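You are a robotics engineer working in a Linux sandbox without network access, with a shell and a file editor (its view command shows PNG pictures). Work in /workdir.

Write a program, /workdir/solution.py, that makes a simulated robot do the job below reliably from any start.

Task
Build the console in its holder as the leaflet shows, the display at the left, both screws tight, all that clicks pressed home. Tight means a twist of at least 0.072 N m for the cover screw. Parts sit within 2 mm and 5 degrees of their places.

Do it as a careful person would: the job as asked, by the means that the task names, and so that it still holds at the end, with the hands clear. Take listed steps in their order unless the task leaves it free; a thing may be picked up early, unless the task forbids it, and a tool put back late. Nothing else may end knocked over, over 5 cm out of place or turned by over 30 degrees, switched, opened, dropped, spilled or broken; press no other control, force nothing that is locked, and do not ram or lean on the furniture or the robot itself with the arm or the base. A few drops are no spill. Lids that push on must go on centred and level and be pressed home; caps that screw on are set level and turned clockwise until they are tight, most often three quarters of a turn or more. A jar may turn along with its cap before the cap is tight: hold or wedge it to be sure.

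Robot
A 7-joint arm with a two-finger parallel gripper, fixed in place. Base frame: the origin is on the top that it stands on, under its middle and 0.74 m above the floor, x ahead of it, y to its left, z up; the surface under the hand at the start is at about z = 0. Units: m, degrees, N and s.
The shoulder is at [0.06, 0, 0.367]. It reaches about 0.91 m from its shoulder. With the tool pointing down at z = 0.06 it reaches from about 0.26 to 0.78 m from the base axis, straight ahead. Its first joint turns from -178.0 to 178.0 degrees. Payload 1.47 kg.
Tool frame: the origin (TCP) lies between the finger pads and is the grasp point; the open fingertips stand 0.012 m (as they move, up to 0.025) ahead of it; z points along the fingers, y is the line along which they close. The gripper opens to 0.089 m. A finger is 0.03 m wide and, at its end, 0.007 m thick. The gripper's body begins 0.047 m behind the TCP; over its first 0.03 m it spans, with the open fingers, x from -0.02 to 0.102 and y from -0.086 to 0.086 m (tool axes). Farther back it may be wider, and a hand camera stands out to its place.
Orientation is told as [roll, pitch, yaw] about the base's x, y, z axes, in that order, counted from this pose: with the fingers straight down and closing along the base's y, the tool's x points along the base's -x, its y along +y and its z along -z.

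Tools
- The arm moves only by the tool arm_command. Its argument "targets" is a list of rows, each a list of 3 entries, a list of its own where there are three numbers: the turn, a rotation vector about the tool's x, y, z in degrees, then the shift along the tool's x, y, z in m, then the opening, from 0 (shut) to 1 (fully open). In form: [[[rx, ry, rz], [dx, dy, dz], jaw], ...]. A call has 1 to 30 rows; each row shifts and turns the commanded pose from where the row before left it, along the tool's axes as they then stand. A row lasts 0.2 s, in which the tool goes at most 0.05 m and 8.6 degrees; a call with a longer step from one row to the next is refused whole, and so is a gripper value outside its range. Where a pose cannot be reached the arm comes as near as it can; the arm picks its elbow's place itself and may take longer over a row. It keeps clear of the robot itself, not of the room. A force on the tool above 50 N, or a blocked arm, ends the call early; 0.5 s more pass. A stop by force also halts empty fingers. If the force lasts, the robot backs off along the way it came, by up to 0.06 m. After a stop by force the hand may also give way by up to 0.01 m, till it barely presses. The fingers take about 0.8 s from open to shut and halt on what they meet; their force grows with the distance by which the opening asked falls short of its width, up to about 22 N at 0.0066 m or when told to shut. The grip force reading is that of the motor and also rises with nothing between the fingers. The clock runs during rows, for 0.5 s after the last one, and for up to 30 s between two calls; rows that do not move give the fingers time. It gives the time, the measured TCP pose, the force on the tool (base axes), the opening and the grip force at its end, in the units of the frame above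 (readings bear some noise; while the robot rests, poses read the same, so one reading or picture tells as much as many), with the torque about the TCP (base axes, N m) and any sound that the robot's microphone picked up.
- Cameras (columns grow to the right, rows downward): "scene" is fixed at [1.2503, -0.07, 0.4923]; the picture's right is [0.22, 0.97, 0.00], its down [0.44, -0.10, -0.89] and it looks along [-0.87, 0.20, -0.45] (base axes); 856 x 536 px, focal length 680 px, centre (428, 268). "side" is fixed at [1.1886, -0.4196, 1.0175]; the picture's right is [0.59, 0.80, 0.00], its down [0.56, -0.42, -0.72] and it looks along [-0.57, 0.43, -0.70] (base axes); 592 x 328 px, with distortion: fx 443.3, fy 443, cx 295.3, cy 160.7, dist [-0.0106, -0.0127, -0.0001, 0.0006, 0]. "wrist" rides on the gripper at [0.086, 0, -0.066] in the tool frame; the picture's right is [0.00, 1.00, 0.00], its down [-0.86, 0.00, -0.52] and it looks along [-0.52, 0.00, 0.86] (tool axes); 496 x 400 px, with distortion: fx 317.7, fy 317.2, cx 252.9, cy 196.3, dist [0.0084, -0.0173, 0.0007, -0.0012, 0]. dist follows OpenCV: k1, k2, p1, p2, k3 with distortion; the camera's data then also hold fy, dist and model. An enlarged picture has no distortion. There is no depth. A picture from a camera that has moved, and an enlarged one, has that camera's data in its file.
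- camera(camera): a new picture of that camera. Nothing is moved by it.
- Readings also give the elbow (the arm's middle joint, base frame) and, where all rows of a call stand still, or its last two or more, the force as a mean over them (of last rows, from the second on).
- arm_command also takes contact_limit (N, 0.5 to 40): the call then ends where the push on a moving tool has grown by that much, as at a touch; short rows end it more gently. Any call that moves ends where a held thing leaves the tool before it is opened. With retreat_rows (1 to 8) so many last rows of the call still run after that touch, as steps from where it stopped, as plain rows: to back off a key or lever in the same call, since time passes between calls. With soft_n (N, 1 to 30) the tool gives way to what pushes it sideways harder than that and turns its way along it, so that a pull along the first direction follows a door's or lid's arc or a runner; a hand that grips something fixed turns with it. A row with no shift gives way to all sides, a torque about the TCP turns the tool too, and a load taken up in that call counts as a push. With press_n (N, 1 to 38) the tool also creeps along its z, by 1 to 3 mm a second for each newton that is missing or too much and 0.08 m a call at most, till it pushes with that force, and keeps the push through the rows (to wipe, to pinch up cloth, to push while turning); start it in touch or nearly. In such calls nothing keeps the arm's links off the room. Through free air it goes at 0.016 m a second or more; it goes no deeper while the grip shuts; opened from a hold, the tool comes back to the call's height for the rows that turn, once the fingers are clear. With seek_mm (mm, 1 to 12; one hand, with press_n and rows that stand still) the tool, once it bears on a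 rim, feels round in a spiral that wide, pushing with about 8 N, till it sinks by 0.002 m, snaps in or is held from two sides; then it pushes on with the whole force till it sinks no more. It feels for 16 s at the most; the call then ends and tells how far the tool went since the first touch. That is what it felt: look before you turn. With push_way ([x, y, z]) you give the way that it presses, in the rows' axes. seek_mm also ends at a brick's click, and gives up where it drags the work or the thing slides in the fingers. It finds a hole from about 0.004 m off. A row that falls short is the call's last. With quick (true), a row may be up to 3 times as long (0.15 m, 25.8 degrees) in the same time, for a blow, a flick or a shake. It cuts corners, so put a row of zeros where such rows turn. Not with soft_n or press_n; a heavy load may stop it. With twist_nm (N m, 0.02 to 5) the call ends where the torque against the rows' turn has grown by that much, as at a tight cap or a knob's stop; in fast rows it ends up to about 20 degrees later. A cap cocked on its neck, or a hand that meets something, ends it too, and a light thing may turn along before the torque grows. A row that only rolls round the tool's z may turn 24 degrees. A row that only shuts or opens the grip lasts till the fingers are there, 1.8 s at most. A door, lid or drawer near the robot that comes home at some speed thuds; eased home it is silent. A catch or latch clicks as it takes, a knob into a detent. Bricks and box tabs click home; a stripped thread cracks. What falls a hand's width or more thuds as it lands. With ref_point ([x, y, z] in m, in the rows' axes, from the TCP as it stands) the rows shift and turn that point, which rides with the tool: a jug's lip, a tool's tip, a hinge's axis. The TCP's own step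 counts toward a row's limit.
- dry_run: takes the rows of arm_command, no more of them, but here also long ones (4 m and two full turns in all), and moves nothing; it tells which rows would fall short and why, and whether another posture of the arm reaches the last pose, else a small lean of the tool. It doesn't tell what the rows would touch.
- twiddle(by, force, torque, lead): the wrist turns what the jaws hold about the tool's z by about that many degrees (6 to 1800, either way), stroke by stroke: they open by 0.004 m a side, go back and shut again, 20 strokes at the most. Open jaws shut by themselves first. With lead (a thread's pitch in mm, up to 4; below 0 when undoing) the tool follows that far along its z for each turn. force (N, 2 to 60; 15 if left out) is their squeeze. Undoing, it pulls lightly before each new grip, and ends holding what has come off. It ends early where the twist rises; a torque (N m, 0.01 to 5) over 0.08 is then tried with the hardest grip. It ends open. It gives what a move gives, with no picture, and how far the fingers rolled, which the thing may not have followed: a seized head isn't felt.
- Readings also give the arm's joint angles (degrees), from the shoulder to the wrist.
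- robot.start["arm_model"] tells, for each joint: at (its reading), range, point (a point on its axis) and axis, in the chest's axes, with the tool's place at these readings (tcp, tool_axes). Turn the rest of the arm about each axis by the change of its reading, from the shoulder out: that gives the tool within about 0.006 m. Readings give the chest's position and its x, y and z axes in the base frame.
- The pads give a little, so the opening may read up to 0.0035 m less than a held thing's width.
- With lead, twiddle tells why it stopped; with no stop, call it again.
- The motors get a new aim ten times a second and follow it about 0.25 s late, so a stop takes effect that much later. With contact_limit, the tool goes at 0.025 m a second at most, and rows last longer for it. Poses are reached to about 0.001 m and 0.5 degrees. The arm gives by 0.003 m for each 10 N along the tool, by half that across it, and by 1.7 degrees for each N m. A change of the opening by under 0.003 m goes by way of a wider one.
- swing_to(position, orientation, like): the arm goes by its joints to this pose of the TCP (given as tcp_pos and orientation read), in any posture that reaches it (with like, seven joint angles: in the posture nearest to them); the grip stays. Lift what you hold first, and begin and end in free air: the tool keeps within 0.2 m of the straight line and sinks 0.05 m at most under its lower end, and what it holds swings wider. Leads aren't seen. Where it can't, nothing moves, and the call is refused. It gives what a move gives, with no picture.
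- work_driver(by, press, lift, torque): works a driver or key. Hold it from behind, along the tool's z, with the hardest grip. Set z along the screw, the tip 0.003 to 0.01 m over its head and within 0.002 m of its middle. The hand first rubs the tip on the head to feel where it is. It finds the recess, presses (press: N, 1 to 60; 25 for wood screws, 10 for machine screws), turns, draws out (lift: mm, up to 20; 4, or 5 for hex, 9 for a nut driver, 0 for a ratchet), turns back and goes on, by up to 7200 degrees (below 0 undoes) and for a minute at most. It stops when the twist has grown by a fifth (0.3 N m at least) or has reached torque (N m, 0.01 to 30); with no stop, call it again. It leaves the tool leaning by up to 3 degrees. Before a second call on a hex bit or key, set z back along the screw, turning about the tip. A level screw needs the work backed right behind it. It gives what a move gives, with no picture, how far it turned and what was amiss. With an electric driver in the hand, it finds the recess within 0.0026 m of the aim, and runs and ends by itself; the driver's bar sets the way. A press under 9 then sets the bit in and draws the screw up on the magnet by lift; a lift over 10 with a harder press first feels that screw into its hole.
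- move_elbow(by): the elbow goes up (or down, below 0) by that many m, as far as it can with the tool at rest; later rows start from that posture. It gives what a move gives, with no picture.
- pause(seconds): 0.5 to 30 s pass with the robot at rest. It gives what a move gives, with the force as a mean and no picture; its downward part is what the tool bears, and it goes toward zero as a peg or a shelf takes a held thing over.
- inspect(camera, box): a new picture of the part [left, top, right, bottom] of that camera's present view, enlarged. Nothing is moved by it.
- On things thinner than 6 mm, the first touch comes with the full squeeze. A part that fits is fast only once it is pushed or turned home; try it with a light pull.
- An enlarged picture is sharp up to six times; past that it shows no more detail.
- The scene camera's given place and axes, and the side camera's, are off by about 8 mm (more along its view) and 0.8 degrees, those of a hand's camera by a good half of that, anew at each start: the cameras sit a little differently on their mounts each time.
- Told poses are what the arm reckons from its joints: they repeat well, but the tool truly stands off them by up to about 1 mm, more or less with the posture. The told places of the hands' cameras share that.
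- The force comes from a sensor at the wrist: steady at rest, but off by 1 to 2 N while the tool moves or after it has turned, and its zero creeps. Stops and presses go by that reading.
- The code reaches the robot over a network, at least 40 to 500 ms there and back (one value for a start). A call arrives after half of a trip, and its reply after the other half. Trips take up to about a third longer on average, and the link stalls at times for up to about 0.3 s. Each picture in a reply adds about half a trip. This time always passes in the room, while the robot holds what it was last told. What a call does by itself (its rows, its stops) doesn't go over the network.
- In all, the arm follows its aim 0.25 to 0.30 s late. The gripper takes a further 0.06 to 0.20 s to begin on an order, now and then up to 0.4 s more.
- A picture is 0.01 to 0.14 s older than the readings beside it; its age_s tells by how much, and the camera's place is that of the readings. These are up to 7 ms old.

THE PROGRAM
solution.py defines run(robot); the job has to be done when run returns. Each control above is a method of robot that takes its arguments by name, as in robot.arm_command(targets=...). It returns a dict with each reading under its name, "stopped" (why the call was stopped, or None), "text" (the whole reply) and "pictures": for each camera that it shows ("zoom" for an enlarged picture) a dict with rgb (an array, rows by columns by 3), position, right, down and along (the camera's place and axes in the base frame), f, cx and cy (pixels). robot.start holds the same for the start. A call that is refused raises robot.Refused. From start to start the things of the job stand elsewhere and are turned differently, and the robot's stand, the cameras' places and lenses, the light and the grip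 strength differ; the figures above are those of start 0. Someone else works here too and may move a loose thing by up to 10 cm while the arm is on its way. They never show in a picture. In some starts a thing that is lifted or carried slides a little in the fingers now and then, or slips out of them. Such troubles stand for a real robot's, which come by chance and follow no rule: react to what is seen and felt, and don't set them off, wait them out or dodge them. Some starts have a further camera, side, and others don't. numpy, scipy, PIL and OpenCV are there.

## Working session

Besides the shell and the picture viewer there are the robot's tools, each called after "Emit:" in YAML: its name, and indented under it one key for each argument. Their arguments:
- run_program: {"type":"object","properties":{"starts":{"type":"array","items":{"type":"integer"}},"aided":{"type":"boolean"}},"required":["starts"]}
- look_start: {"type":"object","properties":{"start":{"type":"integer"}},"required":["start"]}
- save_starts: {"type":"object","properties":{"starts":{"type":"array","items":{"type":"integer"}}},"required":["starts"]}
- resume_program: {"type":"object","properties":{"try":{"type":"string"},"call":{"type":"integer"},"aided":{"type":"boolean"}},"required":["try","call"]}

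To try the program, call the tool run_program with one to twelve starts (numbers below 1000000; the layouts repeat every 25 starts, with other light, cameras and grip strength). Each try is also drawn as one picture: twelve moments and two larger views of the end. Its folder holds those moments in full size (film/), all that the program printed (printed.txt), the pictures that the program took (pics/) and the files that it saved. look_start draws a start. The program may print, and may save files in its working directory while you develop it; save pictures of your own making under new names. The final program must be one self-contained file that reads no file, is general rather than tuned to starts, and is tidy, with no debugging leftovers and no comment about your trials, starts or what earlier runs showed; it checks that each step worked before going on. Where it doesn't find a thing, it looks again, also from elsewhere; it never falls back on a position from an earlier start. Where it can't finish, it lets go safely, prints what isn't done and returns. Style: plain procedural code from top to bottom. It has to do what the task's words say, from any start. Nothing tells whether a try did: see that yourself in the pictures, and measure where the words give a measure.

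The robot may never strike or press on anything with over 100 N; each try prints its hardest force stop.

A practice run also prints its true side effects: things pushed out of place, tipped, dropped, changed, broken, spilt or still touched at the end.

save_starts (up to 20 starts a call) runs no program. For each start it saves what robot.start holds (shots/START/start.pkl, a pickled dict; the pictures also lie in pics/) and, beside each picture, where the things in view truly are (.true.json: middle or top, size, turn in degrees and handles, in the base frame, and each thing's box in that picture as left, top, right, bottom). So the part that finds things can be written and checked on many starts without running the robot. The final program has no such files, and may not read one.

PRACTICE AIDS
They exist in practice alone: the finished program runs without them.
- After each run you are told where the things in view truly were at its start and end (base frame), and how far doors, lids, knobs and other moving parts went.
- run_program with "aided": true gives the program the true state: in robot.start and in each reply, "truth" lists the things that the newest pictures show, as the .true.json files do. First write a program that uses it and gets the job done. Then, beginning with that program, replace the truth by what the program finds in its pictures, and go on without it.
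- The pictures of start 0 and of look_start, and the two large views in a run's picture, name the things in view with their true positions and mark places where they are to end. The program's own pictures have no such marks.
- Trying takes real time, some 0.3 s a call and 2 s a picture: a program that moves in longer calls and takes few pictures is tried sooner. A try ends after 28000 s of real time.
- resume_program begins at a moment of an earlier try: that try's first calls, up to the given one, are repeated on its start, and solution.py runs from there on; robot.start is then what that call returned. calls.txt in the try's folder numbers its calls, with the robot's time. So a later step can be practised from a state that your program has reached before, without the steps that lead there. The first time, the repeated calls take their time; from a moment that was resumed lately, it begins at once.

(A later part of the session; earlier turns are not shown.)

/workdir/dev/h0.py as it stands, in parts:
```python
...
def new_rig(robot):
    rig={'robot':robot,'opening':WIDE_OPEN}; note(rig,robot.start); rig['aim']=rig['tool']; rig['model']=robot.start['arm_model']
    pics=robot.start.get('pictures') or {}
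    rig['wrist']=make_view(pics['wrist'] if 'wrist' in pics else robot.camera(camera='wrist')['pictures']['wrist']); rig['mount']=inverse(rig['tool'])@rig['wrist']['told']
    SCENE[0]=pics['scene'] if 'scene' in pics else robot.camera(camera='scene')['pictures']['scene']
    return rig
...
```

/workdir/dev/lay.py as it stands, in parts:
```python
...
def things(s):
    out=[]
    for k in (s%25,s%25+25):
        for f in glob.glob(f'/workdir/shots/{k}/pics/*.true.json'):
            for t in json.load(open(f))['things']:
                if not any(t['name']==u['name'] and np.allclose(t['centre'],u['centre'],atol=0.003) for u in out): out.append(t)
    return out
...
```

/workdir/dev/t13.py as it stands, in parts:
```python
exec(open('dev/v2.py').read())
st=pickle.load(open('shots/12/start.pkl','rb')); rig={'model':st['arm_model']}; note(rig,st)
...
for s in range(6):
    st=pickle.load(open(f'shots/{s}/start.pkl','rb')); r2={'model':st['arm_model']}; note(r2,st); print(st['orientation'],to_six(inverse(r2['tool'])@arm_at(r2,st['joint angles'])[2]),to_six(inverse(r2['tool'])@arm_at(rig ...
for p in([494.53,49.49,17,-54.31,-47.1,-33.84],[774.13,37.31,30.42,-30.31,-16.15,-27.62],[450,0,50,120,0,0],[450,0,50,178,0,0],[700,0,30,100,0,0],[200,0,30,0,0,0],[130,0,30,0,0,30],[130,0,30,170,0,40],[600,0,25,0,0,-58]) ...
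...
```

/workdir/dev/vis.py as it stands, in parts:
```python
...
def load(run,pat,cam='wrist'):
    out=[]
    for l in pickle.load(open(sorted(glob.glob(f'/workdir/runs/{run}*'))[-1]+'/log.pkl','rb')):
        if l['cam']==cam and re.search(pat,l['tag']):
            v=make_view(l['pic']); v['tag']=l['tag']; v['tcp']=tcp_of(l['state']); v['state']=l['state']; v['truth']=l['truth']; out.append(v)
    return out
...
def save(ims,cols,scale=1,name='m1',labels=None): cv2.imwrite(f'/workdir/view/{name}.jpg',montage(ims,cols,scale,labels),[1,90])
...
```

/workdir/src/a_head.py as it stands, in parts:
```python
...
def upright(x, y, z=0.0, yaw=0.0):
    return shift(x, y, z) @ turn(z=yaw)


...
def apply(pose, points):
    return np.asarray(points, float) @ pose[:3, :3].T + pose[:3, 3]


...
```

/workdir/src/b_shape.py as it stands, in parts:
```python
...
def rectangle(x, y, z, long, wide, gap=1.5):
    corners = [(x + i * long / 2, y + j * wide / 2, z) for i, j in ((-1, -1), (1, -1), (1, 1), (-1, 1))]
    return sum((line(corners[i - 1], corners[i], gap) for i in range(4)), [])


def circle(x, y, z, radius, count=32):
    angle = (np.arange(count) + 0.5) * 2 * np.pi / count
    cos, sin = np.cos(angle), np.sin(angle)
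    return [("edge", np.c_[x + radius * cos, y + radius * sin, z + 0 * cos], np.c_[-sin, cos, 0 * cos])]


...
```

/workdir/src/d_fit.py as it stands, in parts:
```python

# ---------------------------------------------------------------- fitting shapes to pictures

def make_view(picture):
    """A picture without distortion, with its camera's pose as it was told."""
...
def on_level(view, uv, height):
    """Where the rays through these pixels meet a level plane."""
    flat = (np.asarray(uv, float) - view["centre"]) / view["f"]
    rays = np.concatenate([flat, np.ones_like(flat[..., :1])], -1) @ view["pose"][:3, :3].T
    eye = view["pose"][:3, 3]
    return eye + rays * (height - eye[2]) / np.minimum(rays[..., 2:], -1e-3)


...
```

```bash
cd /workdir; for f in p2a p2b p2c p2 lay vis v2; do echo "#### $f"; cat dev/$f.py; done; python dev/lay.py
```

```text
#### p2a

def go(rig,G,name=None,held=None):
    W=route(rig,G,moving_points(rig['width'],name,held),obstacles(rig,name))
    print('   route',len(W),arm_can_follow(rig,W),move(rig,W),rig['reply']['joint angles'],rig['tool'][:3,3]-G[:3,3])
def see(rig,T,tag,spread=(2,2,.01,.01,.01,2),reach=2):
    TAG[0]=tag; v=look(rig,corners((206,33,32),T,8)); T2,sh=fit('driver',T,[v],spread,reach=reach); print(tag,to_six(inverse(T)@T2),'%.2f'%sh)
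    scene_zoom(rig,T[:3,3],130,tag); return T2
def job(rig):
    rig.update(STATE); rig['poses']={k:rig['built'].get(k,P) for k,P in ROUGH.items() if k in PARTS}; rig['fixtures']=[]; rig['hub']=rig['holder']
    D=upright(702,472,0,187)@shift(0,-.5)
    G=D@grip_pose((22,0,6,2),0,32); print(in_reach(G),to_polar(G))
    rig['opening']=30; go(rig,G@shift(z=-40)); D=see(rig,D,'before')
    touch(rig,G); set_fingers(rig,0); say(rig,'shut',G); D=see(rig,D,'shut'); held=inverse(rig['tool'])@D
    move(rig,[shift(z=40)@G],step=10); say(rig,'up',G); D=see(rig,rig['tool']@held,'up')
    N=upright(450,370,0,-5); G=N@inverse(held); go(rig,shift(z=25)@G,'driver',held); see(rig,rig['tool']@held,'over'); say(rig,'over',G)
    touch(rig,G,2); say(rig,'down',G); set_fingers(rig,30); move(rig,[shift(z=50)@G]); D=see(rig,N,'set')
    G=D@shift(-70,0,17)@turn(z=180)@DOWN@turn(y=58); print(to_polar(G),apply(G,hand_points(50))[:,2].min())
    rig['opening']=50; go(rig,shift(z=50)@G); D=see(rig,D,'steep')
    G=D@shift(-70,0,17)@turn(z=180)@DOWN@turn(y=58); move(rig,[shift(z=30)@G]); touch(rig,G); say(rig,'low',G); set_fingers(rig,0); say(rig,'shut',G); D=see(rig,D,'shut'); held=inverse(rig['tool'])@D
    move(rig,[shift(z=60)@G],step=10); say(rig,'up',G); see(rig,rig['tool']@held,'up'); print(held.tolist())
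#### p2b

def go(rig,G,name=None,held=None):
    W=route(rig,G,moving_points(rig['width'],name,held),obstacles(rig,name))
    print('   route',len(W),arm_can_follow(rig,W),move(rig,W),rig['reply']['joint angles'],rig['tool'][:3,3]-G[:3,3])
def see(rig,T,tag,spread=(2,2,.01,.01,.01,2),reach=2):
    TAG[0]=tag; v=look(rig,corners((206,33,32),T,8)); T2,sh=fit('driver',T,[v],spread,reach=reach); print(tag,to_six(inverse(T)@T2),'%.2f'%sh)
    scene_zoom(rig,T[:3,3],130,tag); return T2
STANDING=driver_shape()
def in_hand(rig,tip,tag,span=3):
    T=rig['tool']@tip; TAG[0]=tag
    V=[look(rig,corners((33,33,206),T,8)),look(rig,corners((20+6*span,20,40),T,10))]
    best=(T,0)
    for a in np.arange(-span,span+.1,.75):
        P=rig['tool']@turn(y=a)@tip; P=search(STANDING,[P],V[0],(3,3,3),P)[0]
        for r in(2,.8): P,sh=refine(STANDING,P,V,(2,1,2,1,2,.01),frame=P@shift(z=165),reach=r)
        best=max(best,(P,sh),key=lambda b:b[1])
    for v in V: v['log']['fits']=[('driver',best[0]@inverse(DRIVER_TIP))]
    tip=inverse(rig['tool'])@best[0]; print(tag,'tip',tip[:3,3],'grip',apply(tip,[0,0,165]),'world z %.1f share %.2f'%(best[0][2,3],best[1])); scene_zoom(rig,apply(T,[0,0,100]),150,tag)
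    return tip
def job(rig):
    rig.update(STATE); rig['opening']=0
    held=np.array([[0.5343377098007726, -0.002327117212107477, 0.8452678844072965, 15.164598658832944], [-0.0014043309551474432, -0.9999972741506983, -0.0018653540628435726, 0], [0.8452699212319592, -0.0001903068375492176, -0.5343395213194231, 73.76293764393762], [0.0, 0.0, 0.0, 1.0]])
    tip=in_hand(rig,held@DRIVER_TIP,'first',1.5)
    move(rig,[shift(z=170)@rig['aim']])
    E=upright(270,370,0,180)@DOWN@turn(y=-42); L=length(tip[:3,3]); a0=np.degrees(np.arctan2(tip[0,3],tip[2,3]))
    at=lambda a:E@shift(*-apply(turn(y=a),[0,0,L]))
    G=shift(z=80)@at(a0); q=postures(rig,G)[0]; print(q,swing(rig,G,q),rig['reply']['joint angles']); say(rig,'swung',G)
    move(rig,[shift(z=12)@at(a0)]); say(rig,'above',at(a0)); touch(rig,shift(z=-6)@at(a0),2); say(rig,'touch',at(a0))
    for a in np.linspace(a0,5,6)[1:]:
        move(rig,[shift(z=-1)@at(a)],step=6); say(rig,'%.0f'%a,at(a))
    tip=in_hand(rig,turn(y=5-a0)@tip,'five')
    for k in range(2):
        a=np.degrees(np.arctan2(tip[0,3],tip[2,3])); G=rig['aim']@shift(tip[0,3],0,tip[2,3]-length(tip[:3,3])); move(rig,[G],step=5); say(rig,'more',G)
        tip=in_hand(rig,turn(y=-a)@tip,'zero',1.5)
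    move(rig,[shift(z=60)@rig['aim']]); G=upright(400,370,260,180)@DOWN; move(rig,[G]); say(rig,'upright',G); tip=in_hand(rig,tip,'upright',1.5); print(tip.tolist())
#### p2c

def go(rig,G,name=None,held=None):
    W=route(rig,G,moving_points(rig['width'],name,held),obstacles(rig,name))
    print('   route',len(W),arm_can_follow(rig,W),move(rig,W),rig['reply']['joint angles'],rig['tool'][:3,3]-G[:3,3])
def see(rig,T,tag,spread=(2,2,.01,.01,.01,2),reach=2):
    TAG[0]=tag; v=look(rig,corners((206,33,32),T,8)); T2,sh=fit('driver',T,[v],spread,reach=reach); print(tag,to_six(inverse(T)@T2),'%.2f'%sh)
    scene_zoom(rig,T[:3,3],130,tag); return T2
STANDING=driver_shape()
def in_hand(rig,tip,tag,span=3):
    T=rig['tool']@tip; TAG[0]=tag
    V=[look(rig,corners((33,33,206),T,8)),look(rig,corners((20+6*span,20,40),T,10))]
    best=(T,0)
    for a in np.arange(-span,span+.1,.75):
        P=rig['tool']@turn(y=a)@tip; P=search(STANDING,[P],V[0],(3,3,3),P)[0]
        for r in(2,.8): P,sh=refine(STANDING,P,V,(2,1,2,1,2,.01),frame=P@shift(z=165),reach=r)
        best=max(best,(P,sh),key=lambda b:b[1])
    for v in V: v['log']['fits']=[('driver',best[0]@inverse(DRIVER_TIP))]
    tip=inverse(rig['tool'])@best[0]; print(tag,'tip',tip[:3,3],'grip',apply(tip,[0,0,165]),'world z %.1f share %.2f'%(best[0][2,3],best[1])); scene_zoom(rig,apply(T,[0,0,100]),150,tag)
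    return tip
def job(rig):
    rig.update(STATE); rig['opening']=0
    tip=in_hand(rig,shift(-1.8,-.3,176)@turn(x=180),'first',0)
    for name in('right screw','left screw'):
        P=rig['built']['cover']@shift(PARTS[name]['seat'][0],0,11); b=np.degrees(np.arctan2(P[1,3],P[0,3]-60)); top=P[2,3]+17.5; c=P[:2,3].copy()
        A=lambda roll,z:upright(*c,top+176+z,b+roll+180)@DOWN
        def tell(tag): r=rig['reply']; print('  ',tag,r['time'],apply(rig['tool'],[0,0,176])-[*P[:2,3],top],force(rig)-tare,r['wrist_torque'],r['stopped'] and r['stopped'][:12],*[l for l in extra(r) if 'heard' in l])
        def pressed(T,f): return shift(*T[:3,3])@from_six(-give(rig)*(f-np.array([2,2,0,2,2,2])))@shift(*-T[:3,3])@T
        G=A(140,5); q=postures(rig,G)[0]; swing(rig,shift(z=50)@G,q); move(rig,[G]); z=0
        for i in range(10):
            tare=force(rig)
            TAG[0]=name; v=look(rig,corners((9,9,20),shift(z=10)@P,8)); tip=in_hand(rig,tip,'tip',0); LOG.pop(); LOG.pop(); LOG.pop()
            off=c-(rig['tool']@tip)[:2,3]
            G=shift(*off)@rig['aim']; move(rig,[G],settle=1); touch(rig,shift(z=-11)@G,2.5); z=rig['tool'][2,3]-top-176; tell('touch')
            swing(rig,A(140,z)); roll=140
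            for a in(90,180):
                f=8 if a==90 else min(10,16-(force(rig)-tare)[2])
                poses=[pressed(A(roll-t,z-t*.8/360),f) for t in np.r_[0,np.linspace(3,a-3,a//12+1),a,a]]; roll-=a
                r=note(rig,rig['robot'].arm_command(targets=rows_through(rig['aim'],poses,0),twist_nm=0.11)); rig['aim']=rig['tool'] if r['stopped'] else poses[-1]
                tell('turn %.0f'%r['joint angles'][6]); z-=.2
                if r['stopped']: break
            z=rig['tool'][2,3]-top-176
            if r['stopped']: break
            move(rig,[A(roll,z+6)],settle=0); swing(rig,A(140,z+6),q); move(rig,[rig['aim']],settle=1)
        if r['stopped']:
          T=rig['tool']
          for k in range(7):
            move(rig,[pressed(T@turn(z=2*k),8)]); tell('creep %.1f'%rig['reply']['joint angles'][6])
        move(rig,[shift(z=20)@rig['tool']],step=8); tip=in_hand(rig,tip,'after',1.5)
#### p2

def go(rig,G,name=None,held=None):
    W=route(rig,G,moving_points(rig['width'],name,held),obstacles(rig,name))
    print('   route',len(W),arm_can_follow(rig,W),move(rig,W),rig['reply']['joint angles'],rig['tool'][:3,3]-G[:3,3])
def see(rig,T,tag,spread=(2,2,.01,.01,.01,2),reach=2):
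    TAG[0]=tag; v=look(rig,corners((206,33,32),T,8)); T2,sh=fit('driver',T,[v],spread,reach=reach); print(tag,to_six(inverse(T)@T2),'%.2f'%sh)
    scene_zoom(rig,T[:3,3],130,tag); return T2
STANDING=driver_shape()
def in_hand(rig,tip,tag,span=3):
    T=rig['tool']@tip; TAG[0]=tag
    V=[look(rig,corners((33,33,206),T,8)),look(rig,corners((20+6*span,20,40),T,10))]
    best=(T,0)
    for a in np.arange(-span,span+.1,.75):
        P=rig['tool']@turn(y=a)@tip; P=search(STANDING,[P],V[0],(3,3,3),P)[0]
        for r in(2,.8): P,sh=refine(STANDING,P,V,(2,1,2,1,2,.01),frame=P@shift(z=165),reach=r)
        best=max(best,(P,sh),key=lambda b:b[1])
    for v in V: v['log']['fits']=[('driver',best[0]@inverse(DRIVER_TIP))]
    tip=inverse(rig['tool'])@best[0]; print(tag,'tip',tip[:3,3],'grip',apply(tip,[0,0,165]),'world z %.1f share %.2f'%(best[0][2,3],best[1])); scene_zoom(rig,apply(T,[0,0,100]),150,tag)
    return tip
def job(rig):
        rig.update(STATE); rig['opening']=0; name='left screw'; tare=np.array([0,0,-.8])
        P=rig['built']['cover']@shift(PARTS[name]['seat'][0],0,11); b=np.degrees(np.arctan2(P[1,3],P[0,3]-60)); top=P[2,3]+17.5; c=P[:2,3]+[0,.3]
        A=lambda roll,z:upright(*c,top+176+z,b+roll+180)@DOWN
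        def tell(tag): r=rig['reply']; print('  ',tag,'%.1f'%roll_of(rig['tool']),apply(rig['tool'],[0,0,176])-[*P[:2,3],top],force(rig)-tare,r['wrist_torque'],r['width'],r['stopped'] and r['stopped'][:12],*[l for l in extra(r) if 'heard' in l])
        def pressed(T,f): return shift(*T[:3,3])@from_six(-give(rig)*(f-np.array([2,2,0,2,2,2])))@shift(*-T[:3,3])@T
        roll=roll_of(rig['tool']); z=-6.9; move(rig,[A(roll,z+6)]); roll+=90; swing(rig,A(roll,z+6)); move(rig,[A(roll,z)]); move(rig,[pressed(A(roll,z),8)]); tell('in'); TAG[0]='t'
        n=0;tot=0
        while roll>-160 and n<22:
            a=150 if tot==0 else 3 if n else 5; tot+=a
            roll-=a; z-=a*.8/360*(n==0); move(rig,[pressed(A(roll,z),8)]); tell(tot)
            if n or rig['reply']['wrist_torque'][2]>.05:
                n+=1
                if n%4==1: look(rig,corners((9,9,20),shift(z=10)@P,8)); look(rig)
        move(rig,[shift(z=20)@rig['tool']],step=8); tell('out'); look(rig)
#### lay
import json,glob,numpy as np
def things(s):
    out=[]
    for k in (s%25,s%25+25):
        for f in glob.glob(f'/workdir/shots/{k}/pics/*.true.json'):
            for t in json.load(open(f))['things']:
                if not any(t['name']==u['name'] and np.allclose(t['centre'],u['centre'],atol=0.003) for u in out): out.append(t)
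    return out
if __name__=='__main__':
  for s in range(25):
    T=[t for t in things(s) if t['name'] not in('console leaflet','cross screwdriver')]
    print(s,len(T),[(t['name'],int(r),int(np.degrees(np.arctan2(t['centre'][1],t['centre'][0]-.06)))) for t in T for r in [1000*np.hypot(t['centre'][0]-.06,t['centre'][1])] if not 205<r<700])
#### vis
import sys,pickle,glob,re,time
sys.path.insert(0,'/workdir/dev')
from montage import montage
for f in ('a_head','b_shape','d_fit'): exec(open(f'/workdir/src/{f}.py').read())
np.set_printoptions(precision=2,suppress=True,linewidth=170)
DOWN=np.diag([-1.,1,-1,1])
def tcp_of(r):
    T=shift(*1000*np.array(r['tcp_pos'])); T[:3,:3]=Rotation.from_euler('xyz',r['orientation'],degrees=True).as_matrix(); return T@DOWN
def load(run,pat,cam='wrist'):
    out=[]
    for l in pickle.load(open(sorted(glob.glob(f'/workdir/runs/{run}*'))[-1]+'/log.pkl','rb')):
        if l['cam']==cam and re.search(pat,l['tag']):
            v=make_view(l['pic']); v['tag']=l['tag']; v['tcp']=tcp_of(l['state']); v['state']=l['state']; v['truth']=l['truth']; out.append(v)
    return out
def overlay(view,things,k=2,gamma=0.7,others=()):
    im=cv2.resize((255*(view['rgb'][:,:,::-1]/255.)**gamma).astype(np.uint8),None,fx=k,fy=k,interpolation=cv2.INTER_CUBIC)
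    for i,(shape,pose) in enumerate(things):
        P,W=outline(shape,pose,view,others)
        if len(P)==0: continue
        uv,n=drawn(view,pose,P,W)
        for p in uv: cv2.circle(im,tuple(int(round(x*16)) for x in (p+0.5)*k-0.5),14,[(0,0,255),(0,255,255),(255,0,255)][i%3],-1,cv2.LINE_AA,4)
    return im
def ortho(view,frame,z,x0,x1,y0,y1,k=8,gamma=0.6):
    X,Y=np.meshgrid(np.arange(x0,x1,1/k),np.arange(y1,y0,-1/k))
    im=sample(view['rgb'][:,:,::-1].copy(),pixels(view,apply(frame,np.stack([X,Y,0*X+z],-1))))
    im=(255*(im/255.)**gamma).astype(np.uint8)
    for x in range(int(np.ceil(x0/5))*5,int(x1),5):
        for y in range(int(np.ceil(y0/5))*5,int(y1),5): cv2.circle(im,(int((x-x0)*k),int((y1-y)*k)),1,(0,0,255),-1)
        if x%10==0: cv2.putText(im,str(x),(int((x-x0)*k)-10,im.shape[0]-3),0,0.4,(0,255,255))
    for y in range(int(np.ceil(y0/10))*10,int(y1),10): cv2.putText(im,str(y),(0,int((y1-y)*k)+4),0,0.4,(0,255,255))
    return im
def save(ims,cols,scale=1,name='m1',labels=None): cv2.imwrite(f'/workdir/view/{name}.jpg',montage(ims,cols,scale,labels),[1,90])
def all_points(shape,pose,view):
    eye=apply(inverse(pose),view['pose'][:3,3]); P=[];W=[]
    for kind,a,b in shape:
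        if kind=='edge': P.append(a);W.append(b)
        elif kind=='post':
            ac=np.cross(b,eye-a[0,:3]); c=np.minimum(1,a[:,3:]/length(ac))
            for s in(-1,1): P.append(a[:,:3]+c*(c*np.cross(ac,b)+s*np.sqrt(1-c*c)*ac)); W.append(np.tile(b,(len(a),1)))
    return np.concatenate(P),np.concatenate(W)
_line=line
def bundle(build,x0,sig,reaches,verbose=True):
    """build(x dict)-> list of (shape,pose,view)"""
    global line
    counts=[];ctr=[0]
    def line(a,b,gap=1.5):
        L=length(np.array(b,float)-np.array(a,float))
        if ctr[0]>=len(counts): counts.append(max(2,int(round(L/gap))))
        n=counts[ctr[0]];ctr[0]+=1
        return _line(a,b,L/n)
    keys=list(x0); x=np.array([x0[k] for k in keys],float); xp=x.copy(); s=np.array([sig.get(k,sig['*']) for k in keys])
    def B(x):
        ctr[0]=0; return build(dict(zip(keys,x)))
    for reach in reaches:
        obs=[];J=[];r=[];w=[]
        for shape,pose,view in B(x):
            P,W=all_points(shape,pose,view); eye=apply(inverse(pose),view['pose'][:3,3])
            k=inside(view,pixels(view,apply(pose,P)),5)&~hidden(apply(pose,P),view['pose'][:3,3],[(shape,pose)]+view['hiders'])&(np.abs(np.sum(W*(eye-P),1))<0.985*length(eye-P))
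            if k.sum()<3: obs.append(None); continue
            uv,n=drawn(view,pose,P[k],W[k]); sc=scale_at(view,apply(pose,P[k].mean(0))); wd=max(1.6,reach*sc)
            o,c=nearest_edges(view,uv,n,wd); obs.append((k,uv,n,sc)); r.append(o/sc); w.append(c*np.maximum(0,1-(o/1.1/wd)**2)**2)
        for i in range(len(x)):
            d=x.copy();d[i]+=0.01
            J.append(np.concatenate([((pixels(view,apply(pose,all_points(shape,pose,view)[0][o[0]]))-o[1])*o[2]).sum(1)/o[3]/0.01 for (shape,pose,view),o in zip(B(d),obs) if o is not None]))
        J=np.array(J).T;r=np.concatenate(r);w0=np.concatenate(w);w=w0/0.2**2
        H=J.T@(J*w[:,None])+np.diag(1/s**2)
        x=x+np.linalg.solve(H,J.T@(w*r)-(x-xp)/s**2)
    sd=np.sqrt(np.diag(np.linalg.inv(H)))
    line=_line
    if verbose: print('rms %.3f inl %.2f'%(np.sqrt((w*r*r).sum()/w.sum()),w0.mean()),' '.join(f'{k}={v:.2f}'+(f'(±{e:.1f})' if e>0.15 else '') for k,v,e in zip(keys,x,sd) if not k.startswith('_')))
    return dict(zip(keys,x))
D8=from_six([-0.34,0.52,-4.16,-0.16,0.13,-0.05])
def part8(name):
    V=load('005',name+'_[0-9]')
    for v in V: v['pose']=v['told']@D8
    t=[t for t in V[0]['truth'] if t['name']==name][0]
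    return V,upright(1000*t['centre'][0],1000*t['centre'][1],0,t['yaw'])
#### v2
import sys,pickle,glob,re,time
sys.path.insert(0,'/workdir/dev')
exec(open('/workdir/dev/vis.py').read())
for f in sorted(glob.glob('/workdir/src/*.py')): exec(open(f).read())
def logof(run,pat='.'):
    out=[]
    for i,l in enumerate(pickle.load(open(sorted(glob.glob(f'/workdir/runs/{run}')or glob.glob(f'/workdir/runs/{run}*'))[-1]+'/log.pkl','rb'))):
        if re.search(pat,f"{i}:{l['tag']}"):
            rgb=cv2.imdecode(l['png'],1); out.append(dict(l,i=i,rgb=rgb,light=rgb.astype(np.float32),hiders=[(finger_solids(l['width']),l['tool'])] if 'mount' in l else []))
    return out
def shape_of(n): return n if not isinstance(n,str) else PARTS[n]['shape'] if n in PARTS else HOLDER
if __name__=='__main__' and sys.argv[0].endswith('v2.py'):
    V=logof(sys.argv[1],sys.argv[2]); a=sys.argv[3:]+[None]*3; cols=int(a[0] or 4); sc=float(a[1] or 1)
    ims=[overlay(v,[] if a[2] else [(shape_of(n),T) for n,T in v['fits']],max(1,int(sc)),.7) for v in V]
    if any('mount' in v for v in V): ims=[i if 'mount' in v else cv2.resize(i[:,96:760],(496*max(1,int(sc)),400*max(1,int(sc))),interpolation=cv2.INTER_AREA) for i,v in zip(ims,V)]
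    save(ims,cols,min(sc,1),labels=[f"{v['i']}:{v['tag']}" for v in V]); print(len(V))
0 13 [('display board', 98, 6), ('cover screw', 750, 10), ('speed knob', 707, 6)]
1 13 [('yellow button', 720, 74), ('red button', 724, 77), ('cover screw', 771, 72), ('display window', 185, 18)]
2 13 [('cover screw', 744, 22)]
3 13 [('display board', 194, -4)]
4 13 [('key board', 794, -21), ('beeper', 755, -36)]
5 13 [('display board', 706, -1), ('key board', 719, -10), ('display window', 815, -4)]
6 13 [('display window', 141, 11)]
7 13 [('console cover', 718, 27), ('safety tag', 739, 15)]
8 12 [('green button', 204, 9), ('yellow button', 147, -21), ('cover screw', 180, -25)]
9 13 [('key board', 164, 12), ('cover screw', 745, -26), ('cover screw', 778, -26)]
10 13 [('console shell', 713, -15), ('green button', 118, -45), ('cover screw', 135, -86), ('display window', 788, -3)]
11 13 [('key board', 740, 8), ('cover screw', 182, -19), ('display window', 769, -6)]
12 13 []
13 12 [('display board', 758, -3), ('beeper', 767, -12), ('display window', 767, -27)]
14 12 [('key board', 716, -7), ('cover screw', 170, -7), ('display window', 753, 7)]
15 13 [('cover screw', 163, -55), ('cover screw', 146, -66), ('display window', 808, -24)]
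16 13 [('display board', 734, 2), ('key board', 729, -16), ('cover screw', 159, -10), ('cover screw', 167, -23)]
17 13 [('cover screw', 197, -73), ('display window', 792, -8), ('speed knob', 179, -52)]
18 12 [('console shell', 741, -18), ('yellow button', 180, -30), ('display window', 798, -1)]
19 13 [('display board', 199, 25), ('key board', 153, 0)]
20 12 [('cover screw', 174, -39), ('beeper', 729, -5)]
21 13 [('console shell', 737, -29), ('display board', 746, -10), ('cover screw', 189, -63)]
22 13 [('beeper', 797, -16), ('display window', 813, -22)]
23 13 [('display board', 793, -8), ('yellow button', 144, -7), ('cover screw', 151, -40), ('display window', 721, -10)]
24 13 [('key board', 166, -26), ('cover screw', 778, -26)]
```

View /workdir/start0/pics/000_scene.png

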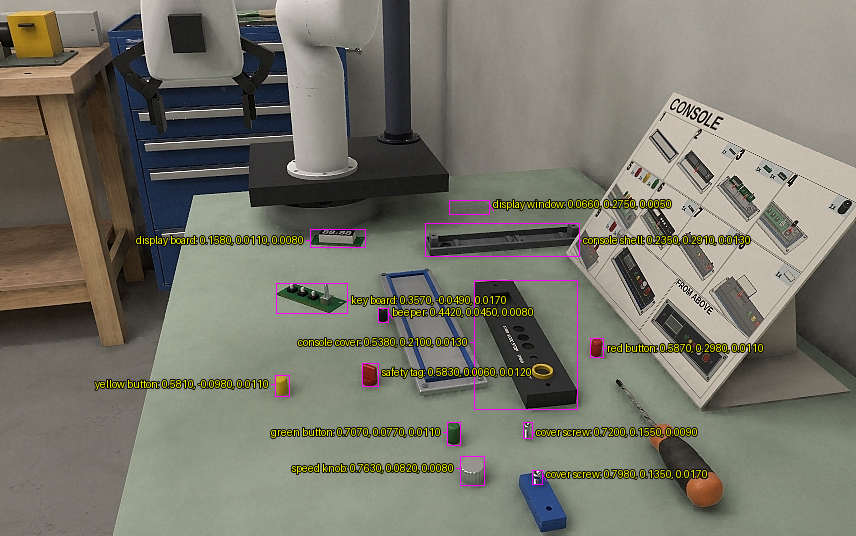

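View /workdir/start0/pics/000_wrist.png

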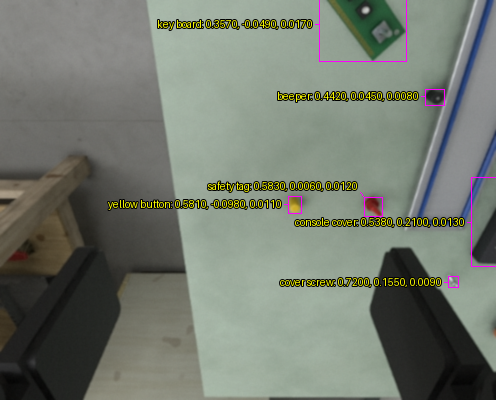

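View /workdir/start0/pics/000_side.png

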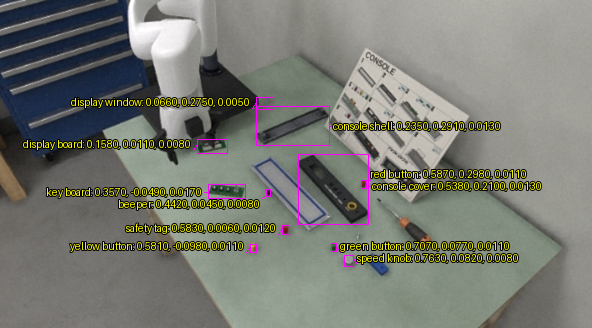

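```bash
cd /workdir; cat dev/montage.py; python - <<'E'
import sys
sys.path.insert(0,'dev')
sys.argv=['x']
exec(open('dev/v2.py').read())
from lay import things
print(things(0)[0])
st=pickle.load(open('shots/0/start.pkl','rb')); print(st.keys()); print(st['arm_model'])
ims=[]
for s in range(25):
    im=np.full((400,330,3),255,np.uint8)
    P=lambda p:(int((p[0]+200)*.27),int((850-p[1])*.27))
    for r in(195,715): cv2.circle(im,P((60,0)),int(r*.27),(200,200,200))
    cv2.rectangle(im,P((-170,-130)),P((138,216)),(0,0,0))
    v=make_view(pickle.load(open(f'shots/{s}/start.pkl','rb'))['pictures']['scene']); c=v['light']
    cv2.circle(im,P(np.clip(v['pose'][:2,3],-600,[1000,830])),4,(255,0,255),-1)
    m=((c[...,2]>1.5*c[...,0]+10)&(c[...,2]>1.25*c[...,1])).astype(np.uint8); n,lab=cv2.connectedComponents(cv2.dilate(m,np.ones((3,3))))
    best=None
    for i in range(1,n):
        Q=on_level(v,np.argwhere((lab==i)&(m>0))[:,::-1],11)[:,:2].astype(np.float32); R=cv2.minAreaRect(Q); (x,y),(a,b),an=R; e=abs(max(a,b)-285)+abs(min(a,b)-68)
        if best is None or e<best[0]: best=e,R
    cv2.polylines(im,[np.array([P(p) for p in cv2.boxPoints(best[1])])],True,(255,0,0),2)
    for t in things(s):
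        T=upright(1000*t['centre'][0],1000*t['centre'][1],0,t['yaw']); sz=1000*np.array(t['size'])
        q=apply(T,[(a*sz[0]/2,b*sz[1]/2,0) for a,b in((-1,-1),(1,-1),(1,1),(-1,1))])
        cv2.polylines(im,[np.array([P(p) for p in q])],True,(0,0,255) if 'window' in t['name'] else (0,140,255) if 'driver' in t['name'] else (0,100,0),1)
    cv2.putText(im,f'{s} e{best[0]:.0f}',(2,14),0,.5,(0,0,0)); ims.append(im)
save(ims,5,1)
E
```

```text
import sys, cv2, numpy as np
def montage(files, cols, scale=1.0, labels=None):
    ims=[cv2.imread(f) if isinstance(f,str) else f for f in files]
    ims=[cv2.resize(i,None,fx=scale,fy=scale,interpolation=cv2.INTER_AREA if scale<1 else cv2.INTER_CUBIC) for i in ims]
    h=max(i.shape[0] for i in ims); w=max(i.shape[1] for i in ims)
    rows=(len(ims)+cols-1)//cols
    out=np.zeros((rows*h,cols*w,3),np.uint8)
    for k,i in enumerate(ims):
        r,c=divmod(k,cols)
        out[r*h:r*h+i.shape[0],c*w:c*w+i.shape[1]]=i
        lab=labels[k] if labels else (files[k][-28:] if isinstance(files[k],str) else str(k))
        cv2.putText(out,lab,(c*w+3,r*h+14),cv2.FONT_HERSHEY_SIMPLEX,0.45,(0,255,255),1,cv2.LINE_AA)
    return out
if __name__=='__main__':
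    cv2.imwrite(sys.argv[1],montage(sys.argv[4:],int(sys.argv[2]),float(sys.argv[3])))
{'name': 'console shell', 'centre': [0.235, 0.291, 0.013], 'size': [0.27, 0.052, 0.026], 'yaw': -93.0, 'tilt': 0, 'foot_top_z': [0.0, 0.026]}
dict_keys(['stopped', 'text', 'time', 'tcp_pos', 'orientation', 'force', 'wrist_torque', 'width', 'finger_force', 'joint angles', 'elbow', 'chest position', 'chest axes', 'pictures', 'arm_model'])
{'at': [-48.76, -10.81, 25.43, 133.18, 5.56, 56.69, 153.29], 'range': [[-175.0, 175.0], [-116.0, 118.0], [-175.0, 175.0], [-3.0, 181.0], [-175.0, 175.0], [-95.0, 178.0], [-175.0, 175.0]], 'point': [[0.06, 0.0, 0.0], [0.06, 0.0, 0.0], [0.0238, 0.0413, 0.2878], [0.0714, 0.0212, 0.2967], [0.3682, -0.1202, 0.1733], [0.3682, -0.1202, 0.1733], [0.4362, -0.1544, 0.0763]], 'axis': [[0.0, 0.0, 1.0], [0.7519, 0.6592, 0.0], [-0.1237, 0.1411, 0.9822], [0.401, 0.9125, -0.0806], [0.7465, -0.3765, -0.5487], [0.4506, 0.8927, 0.0005], [0.0007, 0.0002, -1.0]], 'slides': [False, False, False, False, False, False, False], 'tcp': [0.4363, -0.1544, -0.0735], 'tool_axes': [[-1.0, 0.0013, -0.0007], [0.0013, 1.0, 0.0002], [0.0007, 0.0002, -1.0]]}
```

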